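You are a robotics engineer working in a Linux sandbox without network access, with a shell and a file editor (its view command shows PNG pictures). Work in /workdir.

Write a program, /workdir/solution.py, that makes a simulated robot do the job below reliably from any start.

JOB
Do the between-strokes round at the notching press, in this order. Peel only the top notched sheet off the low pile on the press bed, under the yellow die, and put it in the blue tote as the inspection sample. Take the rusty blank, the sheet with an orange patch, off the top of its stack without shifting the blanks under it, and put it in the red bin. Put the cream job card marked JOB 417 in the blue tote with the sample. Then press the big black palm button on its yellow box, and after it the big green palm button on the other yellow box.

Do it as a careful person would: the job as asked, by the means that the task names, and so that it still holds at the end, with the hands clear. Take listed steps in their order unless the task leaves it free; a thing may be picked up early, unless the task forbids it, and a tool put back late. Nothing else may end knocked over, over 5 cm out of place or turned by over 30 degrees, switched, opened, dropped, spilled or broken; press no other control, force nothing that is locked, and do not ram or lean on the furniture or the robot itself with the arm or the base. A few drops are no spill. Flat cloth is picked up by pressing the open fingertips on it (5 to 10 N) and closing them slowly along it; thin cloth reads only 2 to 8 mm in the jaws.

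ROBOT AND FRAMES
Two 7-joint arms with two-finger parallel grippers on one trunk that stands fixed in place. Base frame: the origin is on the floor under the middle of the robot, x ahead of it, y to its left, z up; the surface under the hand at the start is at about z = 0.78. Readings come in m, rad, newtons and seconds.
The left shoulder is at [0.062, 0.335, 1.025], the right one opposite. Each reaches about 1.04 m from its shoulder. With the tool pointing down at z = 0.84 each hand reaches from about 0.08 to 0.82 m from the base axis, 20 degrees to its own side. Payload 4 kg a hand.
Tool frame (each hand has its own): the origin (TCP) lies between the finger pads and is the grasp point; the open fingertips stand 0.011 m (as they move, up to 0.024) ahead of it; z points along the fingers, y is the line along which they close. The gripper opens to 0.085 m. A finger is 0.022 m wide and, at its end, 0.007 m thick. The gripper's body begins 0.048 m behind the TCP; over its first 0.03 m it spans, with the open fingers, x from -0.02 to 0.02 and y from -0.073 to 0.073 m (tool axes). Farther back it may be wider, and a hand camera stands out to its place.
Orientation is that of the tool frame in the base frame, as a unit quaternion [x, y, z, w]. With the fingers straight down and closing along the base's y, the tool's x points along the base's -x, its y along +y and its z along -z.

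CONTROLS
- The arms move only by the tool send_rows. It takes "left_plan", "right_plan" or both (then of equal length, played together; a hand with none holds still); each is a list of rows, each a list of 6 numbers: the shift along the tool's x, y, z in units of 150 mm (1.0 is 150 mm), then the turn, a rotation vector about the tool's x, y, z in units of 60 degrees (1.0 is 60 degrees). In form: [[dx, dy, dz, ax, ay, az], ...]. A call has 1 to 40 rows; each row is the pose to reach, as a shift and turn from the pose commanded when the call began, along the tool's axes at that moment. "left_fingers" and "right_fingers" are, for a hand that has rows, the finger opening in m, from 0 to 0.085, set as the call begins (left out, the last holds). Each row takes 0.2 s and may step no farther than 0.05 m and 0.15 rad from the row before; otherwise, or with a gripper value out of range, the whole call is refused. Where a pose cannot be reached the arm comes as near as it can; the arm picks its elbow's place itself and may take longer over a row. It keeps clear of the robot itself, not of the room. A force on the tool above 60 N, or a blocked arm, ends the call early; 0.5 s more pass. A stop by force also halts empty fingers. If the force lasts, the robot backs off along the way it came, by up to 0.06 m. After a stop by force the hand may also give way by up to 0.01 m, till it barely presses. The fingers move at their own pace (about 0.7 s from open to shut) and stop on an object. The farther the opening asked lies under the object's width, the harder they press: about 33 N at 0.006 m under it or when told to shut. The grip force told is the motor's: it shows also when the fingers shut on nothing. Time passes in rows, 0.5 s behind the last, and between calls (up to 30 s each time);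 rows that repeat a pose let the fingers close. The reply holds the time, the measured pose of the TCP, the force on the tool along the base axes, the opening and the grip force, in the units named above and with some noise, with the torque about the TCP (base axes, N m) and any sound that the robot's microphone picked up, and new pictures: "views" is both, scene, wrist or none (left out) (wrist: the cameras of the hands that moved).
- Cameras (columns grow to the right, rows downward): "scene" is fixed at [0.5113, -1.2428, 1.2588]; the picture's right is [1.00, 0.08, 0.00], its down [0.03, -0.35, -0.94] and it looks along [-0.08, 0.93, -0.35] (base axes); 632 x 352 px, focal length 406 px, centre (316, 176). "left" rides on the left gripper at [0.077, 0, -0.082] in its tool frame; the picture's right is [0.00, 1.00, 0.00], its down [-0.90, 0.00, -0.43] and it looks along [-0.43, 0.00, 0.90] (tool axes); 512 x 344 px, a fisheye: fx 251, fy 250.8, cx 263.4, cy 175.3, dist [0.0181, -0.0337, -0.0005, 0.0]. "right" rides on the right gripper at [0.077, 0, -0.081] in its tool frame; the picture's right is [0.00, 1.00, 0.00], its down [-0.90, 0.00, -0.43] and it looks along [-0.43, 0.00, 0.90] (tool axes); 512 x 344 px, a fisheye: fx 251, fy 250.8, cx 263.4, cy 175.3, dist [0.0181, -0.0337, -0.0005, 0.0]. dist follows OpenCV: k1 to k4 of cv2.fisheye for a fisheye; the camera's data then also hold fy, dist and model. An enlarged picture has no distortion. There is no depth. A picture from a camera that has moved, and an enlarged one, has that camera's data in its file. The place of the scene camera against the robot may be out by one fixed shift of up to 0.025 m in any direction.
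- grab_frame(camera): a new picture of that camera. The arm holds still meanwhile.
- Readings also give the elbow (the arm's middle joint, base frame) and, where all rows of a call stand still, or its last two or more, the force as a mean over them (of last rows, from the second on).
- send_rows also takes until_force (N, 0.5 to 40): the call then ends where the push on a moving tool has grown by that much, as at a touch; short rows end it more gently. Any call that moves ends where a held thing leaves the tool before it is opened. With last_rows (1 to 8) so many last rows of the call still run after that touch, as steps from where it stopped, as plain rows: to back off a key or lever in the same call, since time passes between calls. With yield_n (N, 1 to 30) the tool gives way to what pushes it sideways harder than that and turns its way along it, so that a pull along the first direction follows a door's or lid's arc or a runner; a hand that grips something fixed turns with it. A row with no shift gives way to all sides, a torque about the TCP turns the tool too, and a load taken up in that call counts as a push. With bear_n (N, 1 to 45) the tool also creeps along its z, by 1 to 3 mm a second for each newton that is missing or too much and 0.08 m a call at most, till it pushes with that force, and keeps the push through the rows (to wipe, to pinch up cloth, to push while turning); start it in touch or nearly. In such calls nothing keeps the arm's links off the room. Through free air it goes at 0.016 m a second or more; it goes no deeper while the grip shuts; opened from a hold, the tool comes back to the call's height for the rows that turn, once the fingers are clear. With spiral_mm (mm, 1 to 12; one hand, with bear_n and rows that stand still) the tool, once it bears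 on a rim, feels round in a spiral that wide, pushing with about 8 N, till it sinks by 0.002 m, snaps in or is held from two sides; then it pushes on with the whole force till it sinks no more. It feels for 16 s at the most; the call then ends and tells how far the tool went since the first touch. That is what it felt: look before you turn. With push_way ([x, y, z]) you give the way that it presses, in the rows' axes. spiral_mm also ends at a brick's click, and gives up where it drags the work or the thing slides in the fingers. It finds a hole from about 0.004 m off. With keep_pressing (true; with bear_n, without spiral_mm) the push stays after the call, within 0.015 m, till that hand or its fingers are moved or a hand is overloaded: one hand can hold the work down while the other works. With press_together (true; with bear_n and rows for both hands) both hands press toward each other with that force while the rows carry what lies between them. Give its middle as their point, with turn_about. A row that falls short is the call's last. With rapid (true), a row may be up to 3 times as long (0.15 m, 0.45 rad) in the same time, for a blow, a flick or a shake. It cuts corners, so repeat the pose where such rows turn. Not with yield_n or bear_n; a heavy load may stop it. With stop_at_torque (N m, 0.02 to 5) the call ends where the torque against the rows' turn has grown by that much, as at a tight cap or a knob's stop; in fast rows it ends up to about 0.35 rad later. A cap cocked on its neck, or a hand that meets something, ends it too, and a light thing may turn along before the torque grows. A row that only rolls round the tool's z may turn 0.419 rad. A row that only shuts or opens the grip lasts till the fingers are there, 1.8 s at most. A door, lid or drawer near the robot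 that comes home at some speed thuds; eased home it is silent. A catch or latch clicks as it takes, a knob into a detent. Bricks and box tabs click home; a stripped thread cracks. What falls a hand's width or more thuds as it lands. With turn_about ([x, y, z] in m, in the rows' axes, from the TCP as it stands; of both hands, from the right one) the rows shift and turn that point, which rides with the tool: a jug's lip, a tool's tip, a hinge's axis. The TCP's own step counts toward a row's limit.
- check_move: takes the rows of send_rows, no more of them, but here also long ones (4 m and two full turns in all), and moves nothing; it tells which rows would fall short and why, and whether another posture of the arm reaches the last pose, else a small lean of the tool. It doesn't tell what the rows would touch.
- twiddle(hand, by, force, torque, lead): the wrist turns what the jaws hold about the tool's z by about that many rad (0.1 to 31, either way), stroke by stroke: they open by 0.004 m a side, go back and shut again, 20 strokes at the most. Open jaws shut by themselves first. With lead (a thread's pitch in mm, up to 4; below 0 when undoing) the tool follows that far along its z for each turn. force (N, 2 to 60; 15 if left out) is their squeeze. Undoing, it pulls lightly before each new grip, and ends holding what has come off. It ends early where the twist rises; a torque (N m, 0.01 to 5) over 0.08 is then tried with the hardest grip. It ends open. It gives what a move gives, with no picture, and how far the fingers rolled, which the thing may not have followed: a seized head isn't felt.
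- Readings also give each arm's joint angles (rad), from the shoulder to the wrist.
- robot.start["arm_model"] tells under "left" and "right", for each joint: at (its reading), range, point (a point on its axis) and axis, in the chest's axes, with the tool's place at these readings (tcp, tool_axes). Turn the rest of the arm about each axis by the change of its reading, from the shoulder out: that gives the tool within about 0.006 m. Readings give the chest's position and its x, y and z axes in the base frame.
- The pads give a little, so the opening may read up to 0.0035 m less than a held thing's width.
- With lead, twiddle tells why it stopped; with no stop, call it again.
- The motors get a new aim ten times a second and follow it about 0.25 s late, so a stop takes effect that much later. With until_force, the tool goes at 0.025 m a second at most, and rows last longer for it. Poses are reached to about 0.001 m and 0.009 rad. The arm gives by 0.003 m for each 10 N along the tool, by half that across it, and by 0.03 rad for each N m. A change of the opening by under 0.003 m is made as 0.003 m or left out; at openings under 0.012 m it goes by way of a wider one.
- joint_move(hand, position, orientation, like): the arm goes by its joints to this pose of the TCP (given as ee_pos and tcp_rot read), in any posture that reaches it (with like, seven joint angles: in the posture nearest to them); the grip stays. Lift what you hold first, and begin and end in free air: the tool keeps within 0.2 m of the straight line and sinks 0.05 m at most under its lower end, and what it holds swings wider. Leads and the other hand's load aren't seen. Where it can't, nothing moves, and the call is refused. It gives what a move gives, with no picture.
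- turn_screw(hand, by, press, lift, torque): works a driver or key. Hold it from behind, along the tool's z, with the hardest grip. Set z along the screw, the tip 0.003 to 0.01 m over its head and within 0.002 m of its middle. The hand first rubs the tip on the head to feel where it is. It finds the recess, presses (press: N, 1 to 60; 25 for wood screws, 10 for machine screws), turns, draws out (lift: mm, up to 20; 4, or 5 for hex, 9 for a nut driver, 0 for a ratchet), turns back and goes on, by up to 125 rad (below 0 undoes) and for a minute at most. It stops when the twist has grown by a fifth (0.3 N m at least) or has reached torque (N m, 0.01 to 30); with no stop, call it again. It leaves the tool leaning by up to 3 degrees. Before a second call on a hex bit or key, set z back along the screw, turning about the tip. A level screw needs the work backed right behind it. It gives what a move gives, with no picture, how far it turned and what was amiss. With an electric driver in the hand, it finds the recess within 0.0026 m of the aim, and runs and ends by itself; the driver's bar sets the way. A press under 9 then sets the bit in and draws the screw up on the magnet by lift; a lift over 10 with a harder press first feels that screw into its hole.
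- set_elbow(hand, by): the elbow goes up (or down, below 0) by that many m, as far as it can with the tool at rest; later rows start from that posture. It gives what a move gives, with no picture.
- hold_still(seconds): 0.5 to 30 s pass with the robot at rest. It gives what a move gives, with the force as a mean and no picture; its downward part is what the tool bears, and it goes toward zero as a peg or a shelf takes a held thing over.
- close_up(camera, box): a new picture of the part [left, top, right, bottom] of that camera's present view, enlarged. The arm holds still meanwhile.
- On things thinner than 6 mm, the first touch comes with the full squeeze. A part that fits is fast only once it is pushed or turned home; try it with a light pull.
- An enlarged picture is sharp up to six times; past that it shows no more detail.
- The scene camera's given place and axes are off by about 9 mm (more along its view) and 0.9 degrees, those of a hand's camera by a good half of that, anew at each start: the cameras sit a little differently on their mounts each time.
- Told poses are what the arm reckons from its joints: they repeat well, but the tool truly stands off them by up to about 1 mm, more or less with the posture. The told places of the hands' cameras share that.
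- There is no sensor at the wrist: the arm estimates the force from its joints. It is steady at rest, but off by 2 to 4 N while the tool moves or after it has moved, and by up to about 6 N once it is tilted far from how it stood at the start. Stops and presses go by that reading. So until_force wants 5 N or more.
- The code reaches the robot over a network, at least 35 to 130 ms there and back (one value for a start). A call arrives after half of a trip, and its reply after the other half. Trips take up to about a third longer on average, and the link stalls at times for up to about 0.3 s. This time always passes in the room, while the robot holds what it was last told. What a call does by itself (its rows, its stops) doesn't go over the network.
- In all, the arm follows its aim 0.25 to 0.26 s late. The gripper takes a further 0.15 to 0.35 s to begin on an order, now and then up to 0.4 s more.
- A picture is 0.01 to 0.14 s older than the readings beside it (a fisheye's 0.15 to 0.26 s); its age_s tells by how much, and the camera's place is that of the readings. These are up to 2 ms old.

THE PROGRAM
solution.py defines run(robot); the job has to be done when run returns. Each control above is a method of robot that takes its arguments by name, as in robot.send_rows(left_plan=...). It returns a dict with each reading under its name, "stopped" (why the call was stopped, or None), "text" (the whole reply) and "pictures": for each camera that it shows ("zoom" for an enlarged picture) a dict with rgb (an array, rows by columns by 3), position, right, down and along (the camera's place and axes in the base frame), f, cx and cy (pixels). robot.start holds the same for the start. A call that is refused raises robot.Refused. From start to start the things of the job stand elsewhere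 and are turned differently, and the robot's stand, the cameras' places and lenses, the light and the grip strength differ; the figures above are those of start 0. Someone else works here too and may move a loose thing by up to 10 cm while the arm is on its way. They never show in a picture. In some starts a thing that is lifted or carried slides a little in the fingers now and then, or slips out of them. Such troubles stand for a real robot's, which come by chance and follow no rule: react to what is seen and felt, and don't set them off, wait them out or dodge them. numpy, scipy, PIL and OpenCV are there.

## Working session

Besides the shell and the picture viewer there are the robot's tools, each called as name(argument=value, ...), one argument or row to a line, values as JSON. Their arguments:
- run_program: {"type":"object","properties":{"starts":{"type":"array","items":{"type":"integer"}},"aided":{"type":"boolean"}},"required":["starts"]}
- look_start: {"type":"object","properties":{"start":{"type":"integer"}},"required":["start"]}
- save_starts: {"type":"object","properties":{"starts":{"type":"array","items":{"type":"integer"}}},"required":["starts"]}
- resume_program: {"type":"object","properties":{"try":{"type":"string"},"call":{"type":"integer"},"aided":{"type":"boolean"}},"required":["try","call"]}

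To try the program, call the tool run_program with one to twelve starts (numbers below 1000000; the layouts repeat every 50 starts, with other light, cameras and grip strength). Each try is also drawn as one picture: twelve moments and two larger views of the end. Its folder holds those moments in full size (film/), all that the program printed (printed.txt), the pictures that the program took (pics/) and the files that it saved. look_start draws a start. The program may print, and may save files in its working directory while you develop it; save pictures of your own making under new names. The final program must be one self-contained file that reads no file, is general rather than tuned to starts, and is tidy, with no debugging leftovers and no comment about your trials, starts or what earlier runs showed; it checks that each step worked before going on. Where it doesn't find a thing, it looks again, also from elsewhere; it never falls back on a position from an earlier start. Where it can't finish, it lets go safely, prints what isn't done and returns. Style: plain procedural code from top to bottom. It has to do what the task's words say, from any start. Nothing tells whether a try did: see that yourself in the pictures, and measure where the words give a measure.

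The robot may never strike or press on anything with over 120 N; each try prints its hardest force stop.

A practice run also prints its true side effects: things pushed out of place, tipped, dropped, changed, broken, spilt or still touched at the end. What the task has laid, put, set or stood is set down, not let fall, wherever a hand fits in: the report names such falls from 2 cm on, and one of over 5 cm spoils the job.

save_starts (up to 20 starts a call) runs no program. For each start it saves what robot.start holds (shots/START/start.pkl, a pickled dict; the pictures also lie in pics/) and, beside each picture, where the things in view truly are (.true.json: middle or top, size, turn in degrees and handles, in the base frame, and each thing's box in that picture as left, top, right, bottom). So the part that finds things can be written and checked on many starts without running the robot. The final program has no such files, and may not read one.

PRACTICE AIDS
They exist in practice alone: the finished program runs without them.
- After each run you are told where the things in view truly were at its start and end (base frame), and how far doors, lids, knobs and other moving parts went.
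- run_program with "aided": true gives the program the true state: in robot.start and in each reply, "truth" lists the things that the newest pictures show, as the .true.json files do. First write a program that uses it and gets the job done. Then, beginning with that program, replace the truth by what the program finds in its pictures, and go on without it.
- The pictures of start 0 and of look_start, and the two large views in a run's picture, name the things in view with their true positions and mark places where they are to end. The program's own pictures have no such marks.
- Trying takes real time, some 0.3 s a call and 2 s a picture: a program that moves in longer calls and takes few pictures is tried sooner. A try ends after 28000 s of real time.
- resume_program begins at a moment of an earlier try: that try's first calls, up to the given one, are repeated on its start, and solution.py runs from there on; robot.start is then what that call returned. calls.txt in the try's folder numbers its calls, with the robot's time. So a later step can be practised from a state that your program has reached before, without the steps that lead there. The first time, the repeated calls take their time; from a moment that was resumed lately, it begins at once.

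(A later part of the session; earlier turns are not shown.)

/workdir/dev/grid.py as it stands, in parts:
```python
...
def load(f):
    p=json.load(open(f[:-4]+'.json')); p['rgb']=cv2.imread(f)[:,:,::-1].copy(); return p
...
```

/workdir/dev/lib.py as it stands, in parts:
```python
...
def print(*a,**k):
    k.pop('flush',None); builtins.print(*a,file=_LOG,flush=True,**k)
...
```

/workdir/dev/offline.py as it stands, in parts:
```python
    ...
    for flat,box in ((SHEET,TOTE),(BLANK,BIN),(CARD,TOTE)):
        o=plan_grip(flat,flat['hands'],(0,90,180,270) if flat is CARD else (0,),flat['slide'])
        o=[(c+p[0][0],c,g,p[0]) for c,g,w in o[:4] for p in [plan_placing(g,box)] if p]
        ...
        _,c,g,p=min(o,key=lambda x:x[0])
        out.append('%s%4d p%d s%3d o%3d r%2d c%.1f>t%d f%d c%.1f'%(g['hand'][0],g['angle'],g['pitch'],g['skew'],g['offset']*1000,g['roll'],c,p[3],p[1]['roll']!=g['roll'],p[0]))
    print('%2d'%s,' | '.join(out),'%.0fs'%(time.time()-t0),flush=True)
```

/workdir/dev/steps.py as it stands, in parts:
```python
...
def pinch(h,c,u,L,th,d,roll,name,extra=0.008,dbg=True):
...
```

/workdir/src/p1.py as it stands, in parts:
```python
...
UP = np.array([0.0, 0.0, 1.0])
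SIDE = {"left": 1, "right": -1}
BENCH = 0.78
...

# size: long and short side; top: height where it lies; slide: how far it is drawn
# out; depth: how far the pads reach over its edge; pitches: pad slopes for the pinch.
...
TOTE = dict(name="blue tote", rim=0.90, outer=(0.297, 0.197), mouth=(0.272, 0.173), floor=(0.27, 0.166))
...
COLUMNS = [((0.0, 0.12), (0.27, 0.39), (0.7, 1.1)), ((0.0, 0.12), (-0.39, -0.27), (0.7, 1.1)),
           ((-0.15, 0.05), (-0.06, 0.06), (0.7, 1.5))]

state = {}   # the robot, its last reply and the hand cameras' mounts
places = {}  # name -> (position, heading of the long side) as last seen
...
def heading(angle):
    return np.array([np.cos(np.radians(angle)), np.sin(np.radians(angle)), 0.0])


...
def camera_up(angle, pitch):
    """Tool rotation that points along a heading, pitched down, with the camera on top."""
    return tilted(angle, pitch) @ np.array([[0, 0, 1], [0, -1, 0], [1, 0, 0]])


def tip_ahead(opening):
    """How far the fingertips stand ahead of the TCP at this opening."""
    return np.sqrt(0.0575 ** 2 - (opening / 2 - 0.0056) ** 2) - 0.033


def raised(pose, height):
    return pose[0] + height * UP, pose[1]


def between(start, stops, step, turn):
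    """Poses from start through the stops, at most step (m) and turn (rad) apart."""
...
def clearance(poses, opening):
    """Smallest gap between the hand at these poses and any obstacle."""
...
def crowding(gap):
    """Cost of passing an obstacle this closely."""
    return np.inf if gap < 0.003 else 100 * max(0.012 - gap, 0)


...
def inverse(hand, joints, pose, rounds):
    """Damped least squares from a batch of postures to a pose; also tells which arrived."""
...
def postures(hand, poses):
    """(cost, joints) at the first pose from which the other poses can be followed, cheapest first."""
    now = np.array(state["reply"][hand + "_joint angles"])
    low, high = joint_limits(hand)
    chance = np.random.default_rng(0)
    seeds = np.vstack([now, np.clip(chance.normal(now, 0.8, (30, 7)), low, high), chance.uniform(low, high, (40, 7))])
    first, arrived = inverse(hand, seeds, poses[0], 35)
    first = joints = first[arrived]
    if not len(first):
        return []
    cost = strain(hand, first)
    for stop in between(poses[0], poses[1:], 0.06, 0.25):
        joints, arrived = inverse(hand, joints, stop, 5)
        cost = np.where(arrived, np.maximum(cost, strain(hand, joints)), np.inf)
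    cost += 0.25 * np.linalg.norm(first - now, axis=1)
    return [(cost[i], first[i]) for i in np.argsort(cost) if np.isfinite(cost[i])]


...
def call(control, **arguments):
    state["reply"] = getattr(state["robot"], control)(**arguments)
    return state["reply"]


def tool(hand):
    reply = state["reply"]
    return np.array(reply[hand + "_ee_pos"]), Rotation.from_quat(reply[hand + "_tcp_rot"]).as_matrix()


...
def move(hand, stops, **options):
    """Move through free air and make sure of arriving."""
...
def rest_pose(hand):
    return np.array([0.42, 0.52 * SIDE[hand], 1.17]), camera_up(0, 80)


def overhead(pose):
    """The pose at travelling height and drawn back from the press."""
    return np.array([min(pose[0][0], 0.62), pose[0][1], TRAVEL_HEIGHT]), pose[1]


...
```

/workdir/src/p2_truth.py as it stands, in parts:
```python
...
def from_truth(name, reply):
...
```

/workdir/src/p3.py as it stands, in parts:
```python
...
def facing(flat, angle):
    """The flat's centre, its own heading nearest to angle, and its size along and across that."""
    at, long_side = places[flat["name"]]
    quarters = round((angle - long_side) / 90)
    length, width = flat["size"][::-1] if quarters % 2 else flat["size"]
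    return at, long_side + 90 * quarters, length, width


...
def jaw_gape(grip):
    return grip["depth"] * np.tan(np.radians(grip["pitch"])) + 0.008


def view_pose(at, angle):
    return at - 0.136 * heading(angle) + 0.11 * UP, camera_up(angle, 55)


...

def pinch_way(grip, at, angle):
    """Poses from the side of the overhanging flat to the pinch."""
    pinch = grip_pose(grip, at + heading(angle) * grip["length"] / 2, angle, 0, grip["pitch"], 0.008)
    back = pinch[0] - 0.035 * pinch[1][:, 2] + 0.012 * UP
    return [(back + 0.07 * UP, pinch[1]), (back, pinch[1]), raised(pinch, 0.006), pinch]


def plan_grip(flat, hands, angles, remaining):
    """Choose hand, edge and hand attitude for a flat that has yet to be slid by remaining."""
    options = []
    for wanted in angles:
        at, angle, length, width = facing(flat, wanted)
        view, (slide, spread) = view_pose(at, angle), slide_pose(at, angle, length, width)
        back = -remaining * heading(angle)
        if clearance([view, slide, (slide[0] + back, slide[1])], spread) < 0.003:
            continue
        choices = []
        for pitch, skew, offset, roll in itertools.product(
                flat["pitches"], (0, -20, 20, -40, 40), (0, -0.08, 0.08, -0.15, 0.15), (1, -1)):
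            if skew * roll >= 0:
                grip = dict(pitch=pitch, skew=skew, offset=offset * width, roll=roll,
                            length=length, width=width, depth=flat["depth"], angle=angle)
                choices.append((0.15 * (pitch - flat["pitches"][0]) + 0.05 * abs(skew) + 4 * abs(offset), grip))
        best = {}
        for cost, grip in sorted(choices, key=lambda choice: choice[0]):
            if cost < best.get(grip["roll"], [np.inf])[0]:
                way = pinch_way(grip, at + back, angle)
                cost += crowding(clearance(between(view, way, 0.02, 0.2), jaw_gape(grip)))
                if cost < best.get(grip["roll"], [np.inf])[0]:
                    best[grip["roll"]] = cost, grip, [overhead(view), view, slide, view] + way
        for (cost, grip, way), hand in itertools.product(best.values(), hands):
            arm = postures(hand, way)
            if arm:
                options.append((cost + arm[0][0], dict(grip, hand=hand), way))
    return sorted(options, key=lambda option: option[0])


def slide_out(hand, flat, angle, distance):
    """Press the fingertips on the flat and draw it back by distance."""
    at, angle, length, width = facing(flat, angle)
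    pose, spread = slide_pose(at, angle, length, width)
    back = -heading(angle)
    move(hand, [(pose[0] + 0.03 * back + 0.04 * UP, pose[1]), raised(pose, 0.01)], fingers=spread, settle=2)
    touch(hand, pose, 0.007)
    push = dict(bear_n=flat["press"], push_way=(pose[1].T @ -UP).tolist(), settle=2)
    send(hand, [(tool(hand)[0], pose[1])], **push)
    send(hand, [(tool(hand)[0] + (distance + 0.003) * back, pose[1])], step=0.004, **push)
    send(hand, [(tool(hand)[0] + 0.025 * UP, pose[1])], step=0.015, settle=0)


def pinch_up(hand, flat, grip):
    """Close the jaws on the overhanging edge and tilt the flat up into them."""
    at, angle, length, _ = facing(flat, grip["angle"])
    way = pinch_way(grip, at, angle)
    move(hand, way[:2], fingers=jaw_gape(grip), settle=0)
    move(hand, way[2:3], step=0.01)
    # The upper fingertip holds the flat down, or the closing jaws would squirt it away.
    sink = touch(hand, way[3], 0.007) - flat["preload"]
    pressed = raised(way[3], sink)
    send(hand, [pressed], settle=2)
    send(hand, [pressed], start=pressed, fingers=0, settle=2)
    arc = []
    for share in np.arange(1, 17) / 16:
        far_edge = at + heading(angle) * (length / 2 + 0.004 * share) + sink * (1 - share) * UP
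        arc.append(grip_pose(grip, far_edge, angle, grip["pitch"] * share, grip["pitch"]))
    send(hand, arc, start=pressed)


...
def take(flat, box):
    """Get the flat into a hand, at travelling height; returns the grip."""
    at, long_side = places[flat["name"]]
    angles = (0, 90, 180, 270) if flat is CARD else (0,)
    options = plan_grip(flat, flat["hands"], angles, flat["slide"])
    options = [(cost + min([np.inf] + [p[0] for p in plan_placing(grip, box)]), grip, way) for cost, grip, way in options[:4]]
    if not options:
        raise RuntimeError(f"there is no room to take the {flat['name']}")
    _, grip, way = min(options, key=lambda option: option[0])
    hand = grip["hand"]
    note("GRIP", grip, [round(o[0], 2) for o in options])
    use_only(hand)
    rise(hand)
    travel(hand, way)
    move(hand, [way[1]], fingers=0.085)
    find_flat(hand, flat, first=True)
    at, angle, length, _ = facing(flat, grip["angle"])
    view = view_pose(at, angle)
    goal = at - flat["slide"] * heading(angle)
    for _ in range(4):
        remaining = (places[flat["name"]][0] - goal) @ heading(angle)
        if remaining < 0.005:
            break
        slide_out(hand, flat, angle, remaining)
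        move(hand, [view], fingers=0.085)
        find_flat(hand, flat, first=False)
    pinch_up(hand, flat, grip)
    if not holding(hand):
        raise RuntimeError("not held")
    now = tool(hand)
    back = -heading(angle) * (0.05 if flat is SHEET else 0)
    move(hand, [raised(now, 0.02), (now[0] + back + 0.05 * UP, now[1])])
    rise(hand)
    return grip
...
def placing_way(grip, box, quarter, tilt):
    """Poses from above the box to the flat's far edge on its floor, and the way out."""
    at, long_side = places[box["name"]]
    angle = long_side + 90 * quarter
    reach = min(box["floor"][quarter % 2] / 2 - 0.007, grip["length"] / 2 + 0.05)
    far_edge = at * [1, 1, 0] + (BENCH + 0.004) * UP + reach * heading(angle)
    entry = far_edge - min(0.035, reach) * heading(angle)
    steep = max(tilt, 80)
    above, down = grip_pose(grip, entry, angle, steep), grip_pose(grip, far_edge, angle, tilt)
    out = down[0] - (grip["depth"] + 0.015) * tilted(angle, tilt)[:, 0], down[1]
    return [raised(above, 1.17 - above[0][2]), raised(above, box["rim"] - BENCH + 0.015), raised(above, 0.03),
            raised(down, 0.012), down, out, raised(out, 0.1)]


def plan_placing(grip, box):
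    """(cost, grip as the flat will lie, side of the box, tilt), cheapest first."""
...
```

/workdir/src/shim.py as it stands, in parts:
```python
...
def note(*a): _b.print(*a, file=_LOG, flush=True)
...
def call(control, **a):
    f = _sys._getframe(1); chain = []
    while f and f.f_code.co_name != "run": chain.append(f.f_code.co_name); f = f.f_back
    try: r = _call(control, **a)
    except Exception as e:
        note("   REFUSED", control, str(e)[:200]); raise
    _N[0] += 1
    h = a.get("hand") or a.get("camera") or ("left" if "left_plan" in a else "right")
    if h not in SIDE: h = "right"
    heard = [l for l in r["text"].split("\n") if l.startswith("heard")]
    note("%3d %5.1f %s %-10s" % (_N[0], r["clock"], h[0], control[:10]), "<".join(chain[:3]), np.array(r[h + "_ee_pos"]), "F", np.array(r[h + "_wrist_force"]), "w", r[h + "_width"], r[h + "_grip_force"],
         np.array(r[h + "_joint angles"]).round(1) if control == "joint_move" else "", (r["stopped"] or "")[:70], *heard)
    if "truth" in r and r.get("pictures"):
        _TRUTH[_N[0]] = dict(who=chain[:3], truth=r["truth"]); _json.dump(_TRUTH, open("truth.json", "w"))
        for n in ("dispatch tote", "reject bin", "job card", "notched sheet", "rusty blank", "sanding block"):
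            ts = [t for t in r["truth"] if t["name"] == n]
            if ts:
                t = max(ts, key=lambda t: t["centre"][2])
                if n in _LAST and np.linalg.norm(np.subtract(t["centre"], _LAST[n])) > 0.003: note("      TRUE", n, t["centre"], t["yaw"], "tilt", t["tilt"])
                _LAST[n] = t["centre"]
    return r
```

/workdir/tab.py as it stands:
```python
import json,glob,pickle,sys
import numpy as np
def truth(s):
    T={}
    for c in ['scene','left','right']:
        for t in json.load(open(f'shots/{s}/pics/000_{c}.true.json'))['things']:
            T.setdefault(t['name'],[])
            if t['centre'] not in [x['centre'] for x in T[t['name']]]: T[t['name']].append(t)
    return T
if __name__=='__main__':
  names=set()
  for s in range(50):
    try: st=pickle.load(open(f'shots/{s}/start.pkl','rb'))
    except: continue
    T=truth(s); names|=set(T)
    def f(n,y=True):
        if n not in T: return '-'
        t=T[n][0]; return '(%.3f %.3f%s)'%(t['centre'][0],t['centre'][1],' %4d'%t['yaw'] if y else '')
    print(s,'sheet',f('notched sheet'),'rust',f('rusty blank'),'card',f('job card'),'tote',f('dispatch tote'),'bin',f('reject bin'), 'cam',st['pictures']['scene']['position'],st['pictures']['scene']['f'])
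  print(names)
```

View /tmp/m.png

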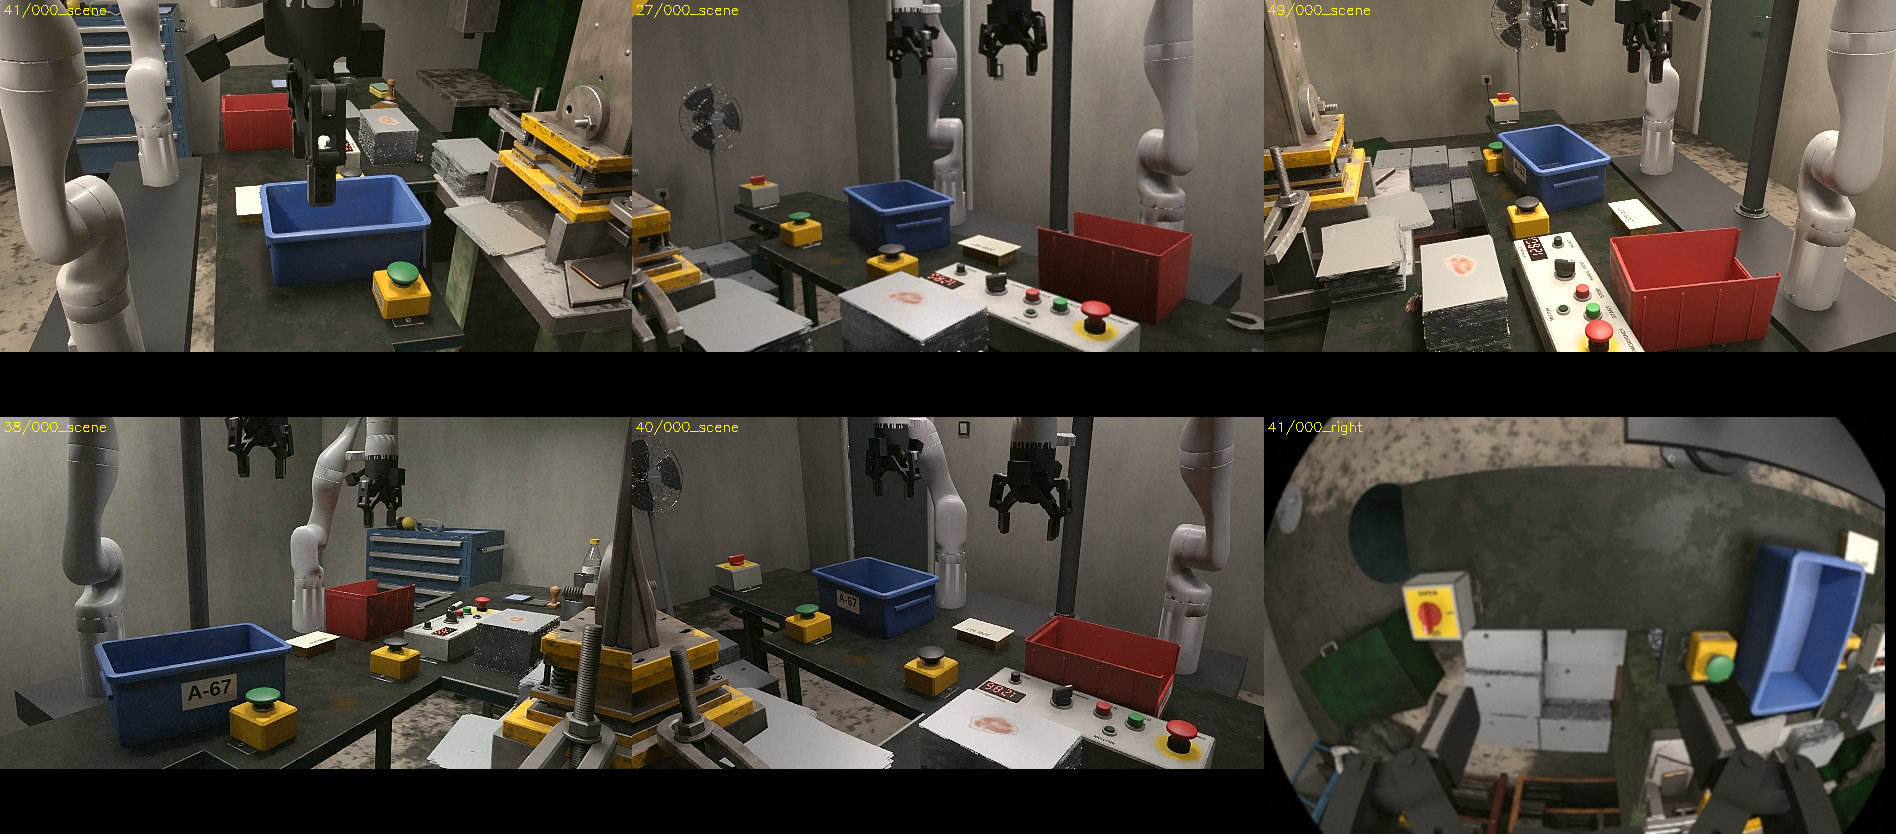

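```bash
cd /workdir; python3 -c "
import json,numpy as np
p=json.load(open('shots/49/pics/000_scene.json'))
for u,v in [(486,212),(469,212),(503,212),(393,168)]:
    d=np.array(p['along'])+np.array(p['right'])*(u-p['cx'])/p['f']+np.array(p['down'])*(v-p['cy'])/p['f']; o=np.array(p['position']); print((o+d*(0.745-o[2])/d[2]).round(3))
"
python3 - <<'EOF'
import re
p='/workdir/src/p3.py'; s=open(p).read()
a=s.index('def view_pose'); b=s.index('def pinch_way')
s=s[:a]+'''def view_pose(flat, at, angle):
    """Pose from which the hand's camera sees the whole flat, also once it is slid out."""
    return at - flat["standoff"] * heading(angle) + 0.11 * UP, camera_up(angle, flat["lean"])


def slide_pose(flat, at, angle, width):
    """Pose and opening that put both fingertips on the flat, well over its support."""
    rotation, spread = camera_up(angle, flat["lean"]), min(0.085, width - 0.045)
    spot = at + flat["spot"] * heading(angle)
    return (spot - rotation @ [-0.011, 0, tip_ahead(spread)], rotation), spread


'''+s[b:]
a=s.index('def plan_grip'); b=s.index('def slide_out')
s=s[:a]+'''def grip_choices(flat, wanted, remaining):
    """(cost, grip, way) of the pinches at one edge that keep clear, the best for each attitude."""
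    at, angle, length, width = facing(flat, wanted)
    view, (slide, spread) = view_pose(flat, at, angle), slide_pose(flat, at, angle, width)
    back = -remaining * heading(angle)
    if clearance([view, slide, (slide[0] + back, slide[1])], spread) < 0.003:
        return []
    choices = []
    for skew, roll in itertools.product((0, 20, 40, 55), (1, -1)):
        best = (np.inf,)
        for pitch, offset in itertools.product(flat["pitches"], (0, -0.08, 0.08, -0.15, 0.15)):
            cost = 0.15 * (pitch - flat["pitches"][0]) + 0.05 * skew + 4 * abs(offset)
            if cost < best[0]:
                grip = dict(angle=angle, length=length, width=width, depth=flat["depth"],
                            pitch=pitch, roll=roll, skew=skew * roll, offset=offset * width)
                way = [raised(view, 0.04)] + pinch_way(grip, at + back, angle)
                cost += crowding(clearance(between(view, way, 0.03, 0.3), jaw_gape(grip)))
                if cost < best[0]:
                    best = cost, grip, [overhead(view), view, slide] + way
        if np.isfinite(best[0]):
            choices.append(best)
    return choices


def plan_grips(flat, box, hands, angles, remaining):
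    """(cost, grip, way) for a flat that has yet to be slid by remaining, cheapest first."""
    choices = [choice for angle in angles for choice in grip_choices(flat, angle, remaining)]
    plans = []
    for (cost, grip, way), hand in itertools.product(sorted(choices, key=lambda choice: choice[0]), hands):
        limit = min([np.inf] + [plan[0] for plan in plans]) - 1.2
        arm = postures(hand, way) if cost + 0.6 < limit else []
        if arm and cost + arm[0][0] < limit:
            placings = plan_placings(dict(grip, hand=hand), box)
            if placings:
                plans.append((cost + arm[0][0] + placings[0][0], dict(grip, hand=hand), way))
    return sorted(plans, key=lambda plan: plan[0])


'''+s[b:]
s=s.replace("pose, spread = slide_pose(at, angle, length, width)","pose, spread = slide_pose(flat, at, angle, width)").replace("at, angle, length, width = facing(flat, angle)\n    pose","at, angle, _, width = facing(flat, angle)\n    pose")
a=s.index('    at, long_side = places[flat["name"]]\n    angles'); b=s.index('    if not options:\n        raise RuntimeError(f"there is no room')
s=s[:a]+'''    options = plan_grips(flat, box, flat["hands"], flat["edges"], flat["slide"])
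'''+s[b:]
s=s.replace("view = view_pose(at, angle)","view = view_pose(flat, at, angle)").replace("plan_placing(","plan_placings(")
s=s.replace("move(hand, way[:2], fingers=jaw_gape(grip), settle=0)","move(hand, [raised(tool(hand), 0.04)] + way[:2], fingers=jaw_gape(grip))")
s=s.replace("return [(back + 0.07 * UP, pinch[1])","return [(back + 0.09 * UP, pinch[1])")
open(p,'w').write(s)
p='/workdir/src/p1.py'; s=open(p).read()
a=s.index('# size: long'); b=s.index('TOTE = ')
s=s[:a]+'''# The flat things. top: the height where it lies. edges: the headings to come from.
# standoff, lean: where the hand looks from and its pitch then and in the slide.
# spot, press, slide: where and how hard the fingertips bear, and how far they draw it.
# depth, pitches, preload: reach of the pads over the edge, their slopes, their first push.
STEEL = dict(size=(0.185, 0.12), edges=(0,), standoff=0.136, lean=55, spot=-0.003, press=7,
             depth=0.031, pitches=(41, 44, 47), preload=0.007)
SHEET = dict(STEEL, name="notched sheet", top=0.787, slide=0.042, hands=("right",))
BLANK = dict(STEEL, name="rusty blank", top=0.8805, slide=0.037, hands=("left",))
CARD = dict(name="job card", size=(0.127, 0.076), top=0.812, edges=(0, 90, 180, 270), standoff=0.09, lean=70,
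            spot=0.008, press=5, slide=0.017, depth=0.021, pitches=(46, 50), preload=0.002, hands=("right", "left"))
'''+s[b:]
s=s.replace("((-0.15, 0.05), (-0.06, 0.06), (0.7, 1.5))","((-0.04, 0.035), (-0.035, 0.035), (0.7, 1.6))")
open(p,'w').write(s)
p='/workdir/dev/offline.py'; s=open(p).read()
a=s.index("        o=plan_grip("); b=s.index("        out.append('%s%4d")
s=s[:a]+'''        o=plan_grips(flat,box,flat['hands'],flat['edges'],flat['slide'])
        if not o: out.append('NONE'); continue
        c,g,_=o[0]; p=plan_placings(g,box)[0]; c-=p[0]
'''+s[b:]
open(p,'w').write(s)
EOF
export OMP_NUM_THREADS=1; (python3 dev/offline.py $(seq 0 24) > /tmp/a.txt &  python3 dev/offline.py $(seq 25 49) > /tmp/b.txt; wait); cat /tmp/a.txt /tmp/b.txt
```

```text
[-0.058 -0.019  0.745]
[-0.015 -0.033  0.745]
[-0.101 -0.005  0.745]
[ 0.042 -0.367  0.745]
 0 r  13 p41 s  0 o  0 r 1 c1.2>t62 f0 c1.9 | l   0 p41 s  0 o-27 r-1 c1.6>t66 f0 c2.4 | r  90 p46 s  0 o  0 r-1 c0.9>t46 f0 c1.8 15s
 1 r  13 p41 s  0 o  0 r 1 c0.7>t62 f0 c1.7 | l   0 p41 s  0 o-27 r-1 c1.7>t66 f0 c2.7 | r  90 p46 s  0 o  0 r-1 c1.2>t46 f0 c1.6 19s
 2 r  13 p41 s  0 o  0 r-1 c0.5>t62 f0 c2.7 | l   0 p41 s  0 o-27 r-1 c1.7>t78 f0 c2.2 | r 180 p46 s  0 o  0 r-1 c2.5>t66 f0 c2.0 15s
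 3 r  13 p41 s  0 o  0 r-1 c0.5>t70 f0 c2.5 | l   0 p41 s  0 o-27 r-1 c1.7>t78 f0 c2.2 | r 180 p46 s  0 o  0 r-1 c2.7>t66 f0 c2.1 22s
 4 r  13 p41 s  0 o  0 r 1 c1.2>t62 f0 c1.9 | l   0 p41 s  0 o-27 r-1 c1.8>t66 f0 c2.3 | r  90 p46 s  0 o  0 r-1 c2.6>t46 f0 c1.9 15s
 5 r  13 p41 s  0 o  0 r-1 c0.7>t62 f0 c1.8 | l   0 p41 s  0 o-27 r-1 c1.7>t66 f0 c2.0 | r  90 p50 s  0 o  0 r-1 c1.7>t58 f0 c1.7 19s
 6 r  13 p41 s  0 o  0 r 1 c1.7>t70 f0 c2.2 | l   0 p41 s  0 o-27 r 1 c1.3>t78 f0 c2.6 | r  90 p46 s  0 o  0 r-1 c1.0>t46 f0 c1.6 12s
 7 r  13 p41 s  0 o  0 r 1 c0.8>t62 f0 c2.9 | l   0 p41 s  0 o-27 r-1 c1.6>t78 f0 c2.3 | r 180 p46 s  0 o  0 r-1 c3.2>t66 f0 c2.1 17s
 8 r  13 p41 s  0 o  0 r-1 c0.9>t70 f0 c2.2 | l   0 p41 s  0 o-27 r-1 c1.8>t66 f0 c2.5 | r 180 p46 s  0 o 19 r-1 c3.2>t62 f0 c2.0 11s
 9 r  13 p41 s  0 o  0 r 1 c0.8>t70 f0 c2.2 | l   0 p41 s  0 o-27 r-1 c1.7>t66 f0 c2.2 | r 180 p46 s  0 o  0 r-1 c2.4>t66 f0 c2.1 13s
10 r  13 p41 s  0 o  0 r-1 c0.9>t62 f0 c2.1 | l   0 p41 s  0 o-27 r-1 c1.7>t78 f0 c2.5 | r 270 p46 s  0 o  0 r 1 c1.8>t46 f0 c1.5 14s
11 r  13 p41 s  0 o  0 r 1 c1.2>t62 f0 c1.7 | l   0 p41 s  0 o-27 r-1 c1.7>t66 f0 c2.6 | r 180 p46 s  0 o  0 r-1 c2.9>t66 f0 c2.2 11s
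12 r  13 p41 s  0 o  0 r-1 c0.9>t70 f0 c2.1 | l   0 p41 s  0 o-27 r-1 c1.7>t66 f0 c2.2 | r  90 p46 s  0 o  0 r 1 c3.4>t46 f0 c1.4 15s
13 r  13 p41 s  0 o  0 r 1 c1.2>t62 f0 c2.3 | l   0 p41 s  0 o-27 r-1 c1.6>t66 f0 c2.0 | r  90 p46 s  0 o  0 r-1 c0.9>t58 f0 c2.2 18s
14 r  13 p41 s  0 o  0 r-1 c0.7>t70 f0 c2.3 | l   0 p41 s  0 o-27 r-1 c1.7>t66 f0 c2.2 | r 180 p46 s  0 o  0 r-1 c2.9>t66 f0 c2.3 19s
15 r  13 p41 s  0 o  0 r-1 c1.3>t62 f0 c1.8 | l   0 p41 s  0 o-27 r-1 c1.8>t78 f0 c2.2 | r 270 p46 s  0 o  0 r 1 c2.0>t58 f0 c2.1 20s
16 r  13 p41 s  0 o  0 r-1 c0.8>t62 f0 c2.7 | l   0 p41 s  0 o-27 r-1 c1.8>t78 f0 c2.4 | r 180 p46 s  0 o  0 r-1 c2.9>t78 f0 c2.6 17s
17 r  13 p41 s  0 o  0 r 1 c0.8>t70 f0 c2.0 | l   0 p41 s  0 o-27 r-1 c1.8>t78 f0 c2.7 | r 180 p46 s  0 o  0 r-1 c2.4>t66 f0 c1.9 18s
18 r  13 p41 s  0 o  0 r-1 c0.6>t62 f0 c1.9 | l   0 p41 s  0 o-27 r-1 c1.7>t66 f0 c2.3 | NONE 5s
19 r  13 p41 s  0 o  0 r 1 c1.1>t70 f0 c1.9 | l   0 p41 s  0 o-27 r-1 c1.8>t66 f0 c2.1 | r 180 p46 s  0 o  0 r-1 c3.0>t62 f0 c2.1 12s
20 r  13 p41 s  0 o  0 r-1 c2.1>t62 f0 c2.1 | l   0 p41 s  0 o-27 r 1 c1.4>t78 f0 c2.5 | r  90 p46 s  0 o  0 r-1 c0.9>t46 f0 c1.8 11s
21 r  13 p41 s  0 o  0 r 1 c1.2>t70 f0 c2.1 | l   0 p41 s  0 o-27 r 1 c1.7>t78 f0 c2.4 | r  90 p46 s  0 o  0 r-1 c1.0>t46 f0 c1.5 12s
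22 r  13 p41 s  0 o  0 r-1 c0.9>t62 f0 c2.1 | l   0 p41 s  0 o-27 r-1 c1.8>t66 f0 c2.2 | r 270 p46 s  0 o  0 r 1 c1.8>t46 f0 c1.4 14s
23 r  13 p41 s  0 o  0 r 1 c1.1>t70 f0 c2.2 | l   0 p41 s  0 o-27 r-1 c1.7>t78 f0 c2.6 | r  90 p46 s  0 o  0 r 1 c2.4>t46 f0 c1.6 19s
24 r  13 p41 s  0 o  0 r 1 c0.8>t70 f0 c2.3 | l   0 p41 s  0 o-27 r-1 c1.9>t78 f0 c2.2 | r  90 p46 s  0 o  0 r-1 c2.1>t46 f0 c1.4 13s
25 r  13 p41 s  0 o  0 r 1 c0.7>t62 f0 c2.0 | l   0 p41 s  0 o-27 r-1 c1.6>t66 f0 c2.0 | r 180 p46 s  0 o  0 r-1 c3.2>t62 f0 c1.9 12s
26 r  13 p41 s  0 o  0 r 1 c0.7>t70 f0 c2.6 | l   0 p41 s  0 o-27 r-1 c1.6>t78 f0 c2.2 | r 180 p46 s  0 o  0 r-1 c2.8>t66 f0 c2.0 14s
27 r  13 p41 s  0 o  0 r-1 c0.5>t62 f0 c2.5 | l   0 p41 s  0 o-27 r-1 c1.7>t66 f0 c3.2 | r 180 p46 s  0 o  0 r-1 c3.4>t78 f0 c2.3 23s
28 r  13 p41 s  0 o  0 r-1 c0.9>t62 f0 c2.1 | l   0 p41 s  0 o-27 r-1 c1.6>t66 f0 c2.2 | r  90 p50 s-20 o  0 r-1 c2.7>t50 f0 c1.4 20s
29 r  13 p41 s  0 o  0 r 1 c0.8>t62 f0 c2.0 | l   0 p41 s  0 o-27 r-1 c1.7>t66 f0 c3.1 | r 180 p46 s  0 o  0 r-1 c3.0>t62 f0 c1.9 15s
30 r  13 p41 s  0 o  0 r 1 c0.8>t70 f0 c2.2 | l   0 p41 s  0 o-27 r-1 c1.7>t78 f0 c2.2 | r 180 p46 s  0 o  0 r-1 c2.9>t66 f0 c2.0 15s
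31 r  13 p41 s  0 o  0 r-1 c0.7>t70 f0 c2.0 | l   0 p41 s  0 o-27 r-1 c1.7>t66 f0 c2.6 | r 270 p46 s  0 o  0 r 1 c2.2>t58 f0 c2.2 26s
32 r  13 p41 s  0 o  0 r-1 c1.1>t62 f0 c1.8 | l   0 p41 s  0 o-27 r-1 c1.9>t66 f0 c2.0 | r 270 p46 s  0 o  0 r 1 c2.0>t58 f0 c2.1 21s
33 r  13 p41 s  0 o  0 r-1 c1.0>t62 f0 c2.7 | l   0 p41 s  0 o-27 r-1 c1.7>t78 f0 c2.1 | l 180 p46 s 20 o  0 r 1 c3.4>t62 f0 c2.9 19s
34 r  13 p41 s  0 o  0 r 1 c1.1>t62 f0 c1.8 | l   0 p41 s  0 o-27 r 1 c1.9>t66 f0 c2.2 | r 270 p46 s  0 o  0 r 1 c1.9>t58 f0 c1.7 21s
35 r  13 p41 s  0 o  0 r 1 c1.7>t70 f0 c2.0 | l   0 p41 s  0 o-27 r 1 c1.5>t78 f0 c2.3 | r  90 p46 s  0 o  0 r-1 c1.0>t46 f0 c1.5 16s
36 r  13 p41 s  0 o  0 r-1 c0.8>t62 f0 c2.7 | l   0 p41 s  0 o-27 r-1 c1.6>t78 f0 c2.2 | r 180 p46 s  0 o  0 r-1 c2.6>t66 f0 c2.1 31s
37 r  13 p41 s  0 o  0 r 1 c1.1>t70 f0 c2.0 | l   0 p41 s  0 o-27 r-1 c1.6>t66 f0 c2.1 | r  90 p46 s  0 o  0 r-1 c2.9>t58 f0 c1.9 23s
38 r  13 p41 s  0 o  0 r 1 c0.9>t70 f0 c2.4 | l   0 p41 s  0 o-27 r-1 c1.7>t66 f0 c3.1 | r  90 p50 s  0 o  0 r-1 c2.2>t46 f0 c1.6 18s
39 r  13 p41 s  0 o  0 r 1 c1.1>t70 f0 c2.0 | l   0 p41 s  0 o-27 r-1 c1.6>t66 f0 c2.0 | r   0 p50 s  0 o-19 r 1 c3.7>t62 f0 c2.1 20s
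40 r  13 p41 s  0 o  0 r 1 c0.8>t62 f0 c2.9 | l   0 p41 s  0 o-27 r-1 c1.7>t78 f0 c2.2 | r 180 p46 s  0 o  0 r-1 c2.6>t66 f0 c2.0 16s
41 NONE | l   0 p41 s  0 o-27 r-1 c1.9>t66 f0 c1.9 | l 270 p46 s-20 o  0 r-1 c3.1>t50 f0 c2.0 13s
42 r  13 p41 s  0 o-27 r-1 c1.8>t62 f0 c2.4 | l   0 p41 s  0 o-27 r-1 c1.7>t66 f0 c3.0 | r  90 p46 s  0 o  0 r-1 c2.6>t58 f0 c2.1 13s
43 r  13 p41 s  0 o  0 r-1 c0.7>t70 f0 c2.1 | l   0 p41 s  0 o-27 r-1 c1.6>t78 f0 c2.5 | r  90 p46 s  0 o  0 r-1 c1.5>t46 f0 c1.8 19s
44 r  13 p41 s  0 o  0 r-1 c0.5>t62 f0 c2.7 | l   0 p41 s  0 o-27 r-1 c1.6>t78 f0 c2.3 | r 180 p46 s  0 o  0 r-1 c3.1>t78 f0 c2.4 13s
45 r  13 p41 s  0 o  0 r-1 c0.7>t70 f0 c2.2 | l   0 p41 s  0 o-27 r-1 c1.7>t66 f0 c2.1 | r 270 p46 s  0 o  0 r 1 c2.2>t46 f0 c1.7 17s
46 r  13 p41 s  0 o  0 r-1 c0.9>t70 f0 c2.1 | l   0 p41 s  0 o-27 r-1 c1.7>t66 f0 c2.1 | r 180 p46 s  0 o  0 r-1 c2.6>t62 f0 c2.2 8s
47 r  13 p41 s  0 o  0 r-1 c0.9>t62 f0 c1.9 | l   0 p41 s  0 o-27 r-1 c1.6>t78 f0 c2.2 | r 270 p46 s  0 o  0 r 1 c2.1>t58 f0 c1.7 19s
48 r  13 p41 s  0 o  0 r 1 c1.1>t62 f0 c1.8 | l   0 p41 s  0 o-27 r-1 c1.7>t66 f0 c2.4 | r  90 p46 s  0 o  0 r-1 c2.4>t46 f0 c1.7 16s
49 r  13 p44 s  0 o  0 r 1 c1.2>t70 f0 c2.0 | l   0 p41 s  0 o-27 r-1 c1.6>t66 f0 c2.0 | l 270 p46 s-20 o  0 r-1 c2.8>t62 f0 c2.4 12s
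```

```bash
cd /workdir; sed -i 's/((-0.04, 0.035), (-0.035, 0.035), (0.7, 1.6))/((-0.10, -0.02), (-0.04, 0.04), (0.7, 1.6))/' src/p1.py; cat > /tmp/t.py <<'EOF'
import sys
src=open('/workdir/dev/offline.py').read().split("for s in map")[0]; exec(src)
def setup(s):
    st=pickle.load(open(f'/workdir/shots/{s}/start.pkl','rb')); state.update(robot=types.SimpleNamespace(start=st),reply=dict(st))
    for h in SIDE: state['reply'][h+'_joint angles']=postures(h,[rest_pose(h)])[0][1]
    T={'truth':[t for v in truth(s).values() for t in v]}; places.clear()
    for n in ["blue tote","red bin","black","green","job card","notched sheet","rusty blank"]: from_truth(n,T)
setup(18)
for wanted in (0,90,180,270):
    at,angle,length,width=facing(CARD,wanted)
    view,(slide,spread)=view_pose(CARD,at,angle),slide_pose(CARD,at,angle,width); back=-0.017*heading(angle)
    print(wanted,[round(clearance([p],spread)*1000) for p in [view,slide,(slide[0]+back,slide[1])]],[round(clearance([p],0.03)*1000) for p in [view,slide,(slide[0]+back,slide[1])]])
    for c,g,w in grip_choices(CARD,wanted,0.017): print('  ',round(c,2),g,[round(a[0][0],2) if a else None for h in SIDE for a in [postures(h,w)]])
setup(41)
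for c,g,w in grip_choices(SHEET,0,0.042):
    print(c,g,[round(a[0][0],2) if a else None for h in SIDE for a in [postures(h,w)]])
    for q in (1,3):
        for tilt in (50,62,74,82):
            way=placing_way(g,TOTE,q,tilt); a=postures('right',way); print(q,tilt,[round(clearance([p],0)*1000) for p in way],a[0][0] if a else None)
EOF
python3 /tmp/t.py
```

```text
0 [0, 3, 4] [0, 9, 10]
90 [51, 24, 33] [51, 24, 33]
180 [48, 3, 2] [63, 8, 7]
270 [-3, -14, -25] [-3, -14, -25]
3.07 {'angle': 13.0, 'length': 0.12, 'width': 0.185, 'depth': 0.031, 'pitch': 41, 'roll': 1, 'skew': 55, 'offset': -0.0148} [None, np.float64(1.67)]
1 50 [174, 116, 12, -16, -16, -9, 81] 2.4186087324766783
1 62 [174, 116, 12, -15, -16, 10, 109] 2.4186087324766783
1 74 [174, 116, 12, -8, -16, 23, 122] 4.997426362917757
1 82 [178, 116, 12, -5, -14, 27, 120] None
3 50 [79, 79, 12, -16, -16, -9, 79] None
3 62 [79, 79, 12, -15, -16, 10, 79] None
3 74 [79, 79, 12, -8, -16, 23, 79] None
3 82 [79, 79, 12, -5, -14, 27, 79] None
```

```bash
cd /workdir; python3 - <<'EOF'
p='/workdir/src/p3.py'; s=open(p).read()
s=s.replace('''def slide_pose(flat, at, angle, width):
    """Pose and opening that put both fingertips on the flat, well over its support."""
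    rotation, spread = camera_up(angle, flat["lean"]), min(0.085, width - 0.045)
    spot = at + flat["spot"] * heading(angle)
    return (spot - rotation @ [-0.011, 0, tip_ahead(spread)], rotation), spread
''','''def slide_pose(flat, at, angle):
    """Pose that puts both fingertips on the flat, well over its support."""
    rotation = camera_up(angle, flat["lean"])
    return at + flat["spot"] * heading(angle) - rotation @ [-0.011, 0, tip_ahead(flat["spread"])], rotation
''')
s=s.replace("view, (slide, spread) = view_pose(flat, at, angle), slide_pose(flat, at, angle, width)","view, slide = view_pose(flat, at, angle), slide_pose(flat, at, angle)").replace("slide[1])], spread)",'slide[1])], flat["spread"])')
s=s.replace('''    at, angle, _, width = facing(flat, angle)
    pose, spread = slide_pose(flat, at, angle, width)
''','''    at, angle, _, _ = facing(flat, angle)
    pose = slide_pose(flat, at, angle)
''').replace("fingers=spread, settle=2","settle=2").replace("move(hand, [way[1]], fingers=0.085)",'move(hand, [way[1]], fingers=flat["spread"])').replace("move(hand, [view], fingers=0.085)\n        find_flat","move(hand, [view])\n        find_flat")
s=s.replace('''    far_edge = at * [1, 1, 0] + (BENCH + 0.004) * UP + reach * heading(angle)
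''','''    slack = (box["floor"][1 - quarter % 2] - grip["width"]) / 2 - 0.008
    aside = np.clip(grip["skew"] * 0.0008, -slack, slack)
    far_edge = at * [1, 1, 0] + (BENCH + 0.004) * UP + reach * heading(angle) + aside * heading(angle + 90)
''')
open(p,'w').write(s)
p='/workdir/src/p1.py'; s=open(p).read()
a=s.index('# The flat things'); b=s.index('TOTE = ')
s=s[:a]+'''# The flat things. top: the height where it lies. edges: the headings to come from.
# standoff, lean, spread: the hand's distance, pitch and opening as it looks and slides.
# spot, press, slide: where and how hard the fingertips bear, and how far they draw it.
# depth, pitches, preload: reach of the pads over the edge, their slopes, their first push.
STEEL = dict(size=(0.185, 0.12), edges=(0,), standoff=0.136, lean=55, spread=0.085, spot=-0.003, press=7,
             depth=0.031, pitches=(41, 44, 47), preload=0.007)
SHEET = dict(STEEL, name="notched sheet", top=0.787, slide=0.042, hands=("right", "left"))
BLANK = dict(STEEL, name="rusty blank", top=0.8805, slide=0.037, hands=("left",))
CARD = dict(name="job card", size=(0.127, 0.076), top=0.812, edges=(0, 90, 180, 270), hands=("right", "left"),
            standoff=0.09, lean=70, spread=0.03, spot=0.008, press=5, slide=0.017,
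            depth=0.021, pitches=(46, 50), preload=0.002)
'''+s[b:]
s=s.replace("poses[0], 35)","poses[0], 25)").replace("poses[1:], 0.06, 0.25):\n        joints, arrived = inverse(hand, joints, stop, 5)","poses[1:], 0.08, 0.35):\n        joints, arrived = inverse(hand, joints, stop, 4)")
open(p,'w').write(s)
EOF
export OMP_NUM_THREADS=1; python3 dev/offline.py 18 41 0 3 33; cat > dev/mk.sh <<'EOF'
#!/bin/bash
cd /workdir/src
case $1 in
 truth) cat p1.py p2_truth.py p3.py shim.py > ../solution.py;;
 dev) cat p1.py p2.py p3.py shim.py $2 > ../solution.py;;
 final) cat p1.py p2.py p3.py | grep -v '^ *note(' > ../solution.py;;
esac
EOF
chmod +x dev/mk.sh; dev/mk.sh truth
```

```text
18 r  13 p41 s  0 o  0 r-1 c0.6>t62 f0 c1.9 | l   0 p41 s  0 o-27 r-1 c1.7>t66 f0 c2.3 | r 180 p46 s  0 o  0 r-1 c3.1>t62 f0 c2.0 9s
41 r  13 p41 s 55 o-14 r 1 c4.7>t62 f0 c3.1 | l   0 p41 s  0 o-27 r-1 c1.9>t66 f0 c1.9 | r   0 p50 s  0 o 10 r 1 c2.9>t66 f0 c2.0 11s
 0 r  13 p41 s  0 o  0 r 1 c1.2>t62 f0 c1.9 | l   0 p41 s  0 o-27 r-1 c1.6>t66 f0 c2.4 | r  90 p46 s  0 o  0 r-1 c0.9>t46 f0 c1.8 8s
 3 r  13 p41 s  0 o  0 r-1 c0.5>t70 f0 c2.5 | l   0 p41 s  0 o-27 r-1 c1.7>t78 f0 c2.2 | r 180 p46 s  0 o  0 r-1 c2.7>t66 f0 c2.1 14s
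33 r  13 p41 s  0 o  0 r-1 c1.1>t62 f0 c2.7 | l   0 p41 s  0 o-27 r-1 c1.7>t78 f0 c2.1 | r   0 p50 s  0 o  0 r 1 c2.7>t66 f0 c2.2 11s
```

run_program(
  starts=[50,53],
  aided=true,
)

```text
start 50: the program crashed; ended at 13 s after 2 calls; force stops 0; side effects: none; picture: runs/014_start50/film.png
truly, at the start (base frame, m): notched sheet middle [0.869, -0.153, 0.787], turned -77.0 degrees; dispatch tote middle [0.415, -0.668, 0.84], turned 27.0 degrees; rusty blank middle [0.752, 0.284, 0.88], turned -90.0 degrees; reject bin middle [0.361, -0.059, 0.842], turned 71.0 degrees; job card middle [0.35, -0.267, 0.811], turned -90.0 degrees; black palm button middle [0.585, 0.03, 0.849], slid to -0.0 (shut 0.0, open 0.006); green palm button middle [0.585, -0.35, 0.849], slid to -0.0 (shut 0.0, open 0.006); counter reset button middle [0.565, 0.205, 0.852], slid to -0.0 (shut 0.0, open 0.005); sanding block middle [0.35, -0.267, 0.795], turned -90.0 degrees; mode selector middle [0.58, 0.3, 0.854], turned to 0.0 degrees (shut 0.0, open 60.0)
truly, at the end (base frame, m): notched sheet middle [0.869, -0.153, 0.787], turned -77.0 degrees; dispatch tote middle [0.415, -0.668, 0.84], turned 27.0 degrees; rusty blank middle [0.752, 0.284, 0.88], turned -90.0 degrees; reject bin middle [0.361, -0.059, 0.842], turned 71.0 degrees; job card middle [0.35, -0.267, 0.811], turned -90.0 degrees; black palm button middle [0.585, 0.03, 0.849], slid to -0.0 (shut 0.0, open 0.006); green palm button middle [0.585, -0.35, 0.849], slid to -0.0 (shut 0.0, open 0.006); mode selector middle [0.58, 0.3, 0.854], turned to 0.0 degrees (shut 0.0, open 60.0); counter reset button middle [0.565, 0.205, 0.852], slid to -0.0 (shut 0.0, open 0.005); stop button middle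 [0.57, 0.365, 0.852], slid to -0.0 (shut 0.0, open 0.005); start button middle [0.57, 0.415, 0.852], slid to -0.0 (shut 0.0, open 0.005); emergency stop knob middle [0.585, 0.48, 0.869], slid to 0.0 (shut 0.0, open 0.008); sanding block middle [0.35, -0.267, 0.795], turned -90.0 degrees; steel blank middle [0.752, 0.284, 0.879], turned -91.0 degrees; steel blank middle [0.752, 0.284, 0.879], turned -91.0 degrees; steel blank middle [0.752, 0.284, 0.878], turned -91.0 degrees
truly, parts that move: black palm button slides from 0 (shut) to 6 (open) mm: -0 at the start, -0 to -0 on the way, -0 at the end; green palm button slides from 0 (shut) to 6 (open) mm: -0 at the start, -0 to -0 on the way, -0 at the end; counter reset button slides from 0 (shut) to 5 (open) mm: -0 at the start, -0 to -0 on the way, -0 at the end; mode selector turns from 0 (shut) to 60 (open) degrees: 0 at the start, 0 to 0 on the way, 0 at the end; stop button slides from 0 (shut) to 5 (open) mm: -0 at the start, -0 to -0 on the way, -0 at the end; start button slides from 0 (shut) to 5 (open) mm: -0 at the start, -0 to -0 on the way, -0 at the end; emergency stop knob slides from 0 (shut) to 8 (open) mm: 0 at the start, 0 to 0 on the way, 0 at the end
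Traceback (most recent call last):
  File "solution.py", line 586, in run
    survey()
    ~~~~~~^^
  File "solution.py", line 341, in survey
    travel(hand, [pose]); replies.append(call("grab_frame", camera=hand))
                                         ~~~~^^^^^^^^^^^^^^^^^^^^^^^^^^^
  File "solution.py", line 609, in call
    note("%3d %5.1f %s %-10s" % (_N[0], r["clock"], h[0], control[:10]), "<".join(chain[:3]), np.array(r[h + "_ee_pos"]), "F", np.array(r[h + "_wrist_force"]), "w", r[h + "_width"], r[h + "_grip_force"],
                                        ~^^^^^^^^^
KeyError: 'clock'

start 53: the program crashed; ended at 13 s after 2 calls; force stops 0; side effects: none; picture: runs/014_start53/film.png
truly, at the start (base frame, m): notched sheet middle [0.819, -0.203, 0.787], turned -77.0 degrees; dispatch tote middle [0.391, -0.385, 0.84], turned -90.0 degrees; rusty blank middle [0.702, 0.234, 0.88], turned -90.0 degrees; reject bin middle [0.374, 0.365, 0.842], turned 176.0 degrees; job card middle [0.3, -0.029, 0.811], turned -90.0 degrees; black palm button middle [0.535, -0.02, 0.849], slid to -0.0 (shut 0.0, open 0.006); green palm button middle [0.535, -0.4, 0.849], slid to -0.0 (shut 0.0, open 0.006); counter reset button middle [0.515, 0.155, 0.852], slid to -0.0 (shut 0.0, open 0.005); mode selector middle [0.53, 0.25, 0.854], turned to 0.0 degrees (shut 0.0, open 60.0); stop button middle [0.52, 0.315, 0.852], slid to -0.0 (shut 0.0, open 0.005); start button middle [0.52, 0.365, 0.852], slid to -0.0 (shut 0.0, open 0.005); steel blank middle [0.702, 0.234, 0.879], turned -91.0 degrees; steel blank middle [0.702, 0.234, 0.879], turned -91.0 degrees; steel blank middle [0.702, 0.234, 0.878], turned -91.0 degrees; steel blank middle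 [0.703, 0.234, 0.877], turned -91.0 degrees; steel blank middle [0.701, 0.235, 0.875], turned -92.0 degrees
truly, at the end (base frame, m): notched sheet middle [0.819, -0.203, 0.787], turned -77.0 degrees; dispatch tote middle [0.391, -0.385, 0.84], turned -90.0 degrees; rusty blank middle [0.702, 0.234, 0.88], turned -90.0 degrees; reject bin middle [0.374, 0.365, 0.842], turned 176.0 degrees; job card middle [0.3, -0.029, 0.811], turned -90.0 degrees; black palm button middle [0.535, -0.02, 0.849], slid to -0.0 (shut 0.0, open 0.006); green palm button middle [0.535, -0.4, 0.849], slid to -0.0 (shut 0.0, open 0.006); stop button middle [0.52, 0.315, 0.852], slid to -0.0 (shut 0.0, open 0.005); mode selector middle [0.53, 0.25, 0.854], turned to 0.0 degrees (shut 0.0, open 60.0); start button middle [0.52, 0.365, 0.852], slid to -0.0 (shut 0.0, open 0.005); counter reset button middle [0.515, 0.155, 0.852], slid to -0.0 (shut 0.0, open 0.005); emergency stop knob middle [0.535, 0.43, 0.869], slid to 0.0 (shut 0.0, open 0.008); steel blank middle [0.702, 0.234, 0.879], turned -91.0 degrees; steel blank middle [0.702, 0.234, 0.879], turned -91.0 degrees; steel blank middle [0.702, 0.234, 0.878], turned -91.0 degrees; steel blank middle [0.701, 0.235, 0.875], turned -92.0 degrees
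truly, parts that move: black palm button slides from 0 (shut) to 6 (open) mm: -0 at the start, -0 to -0 on the way, -0 at the end; green palm button slides from 0 (shut) to 6 (open) mm: -0 at the start, -0 to -0 on the way, -0 at the end; counter reset button slides from 0 (shut) to 5 (open) mm: -0 at the start, -0 to -0 on the way, -0 at the end; mode selector turns from 0 (shut) to 60 (open) degrees: 0 at the start, 0 to 0 on the way, 0 at the end; stop button slides from 0 (shut) to 5 (open) mm: -0 at the start, -0 to -0 on the way, -0 at the end; start button slides from 0 (shut) to 5 (open) mm: -0 at the start, -0 to -0 on the way, -0 at the end; emergency stop knob slides from 0 (shut) to 8 (open) mm: 0 at the start, 0 to 0 on the way, 0 at the end
Traceback (most recent call last):
  File "solution.py", line 586, in run
    survey()
    ~~~~~~^^
  File "solution.py", line 341, in survey
    travel(hand, [pose]); replies.append(call("grab_frame", camera=hand))
                                         ~~~~^^^^^^^^^^^^^^^^^^^^^^^^^^^
  File "solution.py", line 609, in call
    note("%3d %5.1f %s %-10s" % (_N[0], r["clock"], h[0], control[:10]), "<".join(chain[:3]), np.array(r[h + "_ee_pos"]), "F", np.array(r[h + "_wrist_force"]), "w", r[h + "_width"], r[h + "_grip_force"],
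                                        ~^^^^^^^^^
KeyError: 'clock'
```

```bash
cd /workdir; python3 - <<'EOF'
p='/workdir/src/p1.py'; s=open(p).read()
s=s.replace('''    state["reply"] = getattr(state["robot"], control)(**arguments)
''','''    """Use a control; readings that its reply lacks are kept from the one before."""
    state["reply"] = {**state["reply"], **getattr(state["robot"], control)(**arguments)}
''')
open(p,'w').write(s)
p='/workdir/src/shim.py'; s=open(p).read()
s=s.replace('if "truth" in r and r.get("pictures"):','if "truth" in r and control in ("grab_frame", "close_up"):').replace('(r["stopped"] or "")[:70]','(r["stopped"] or "")[:70]')
open(p,'w').write(s)
EOF
dev/mk.sh truth
```

```text
(no output)
```

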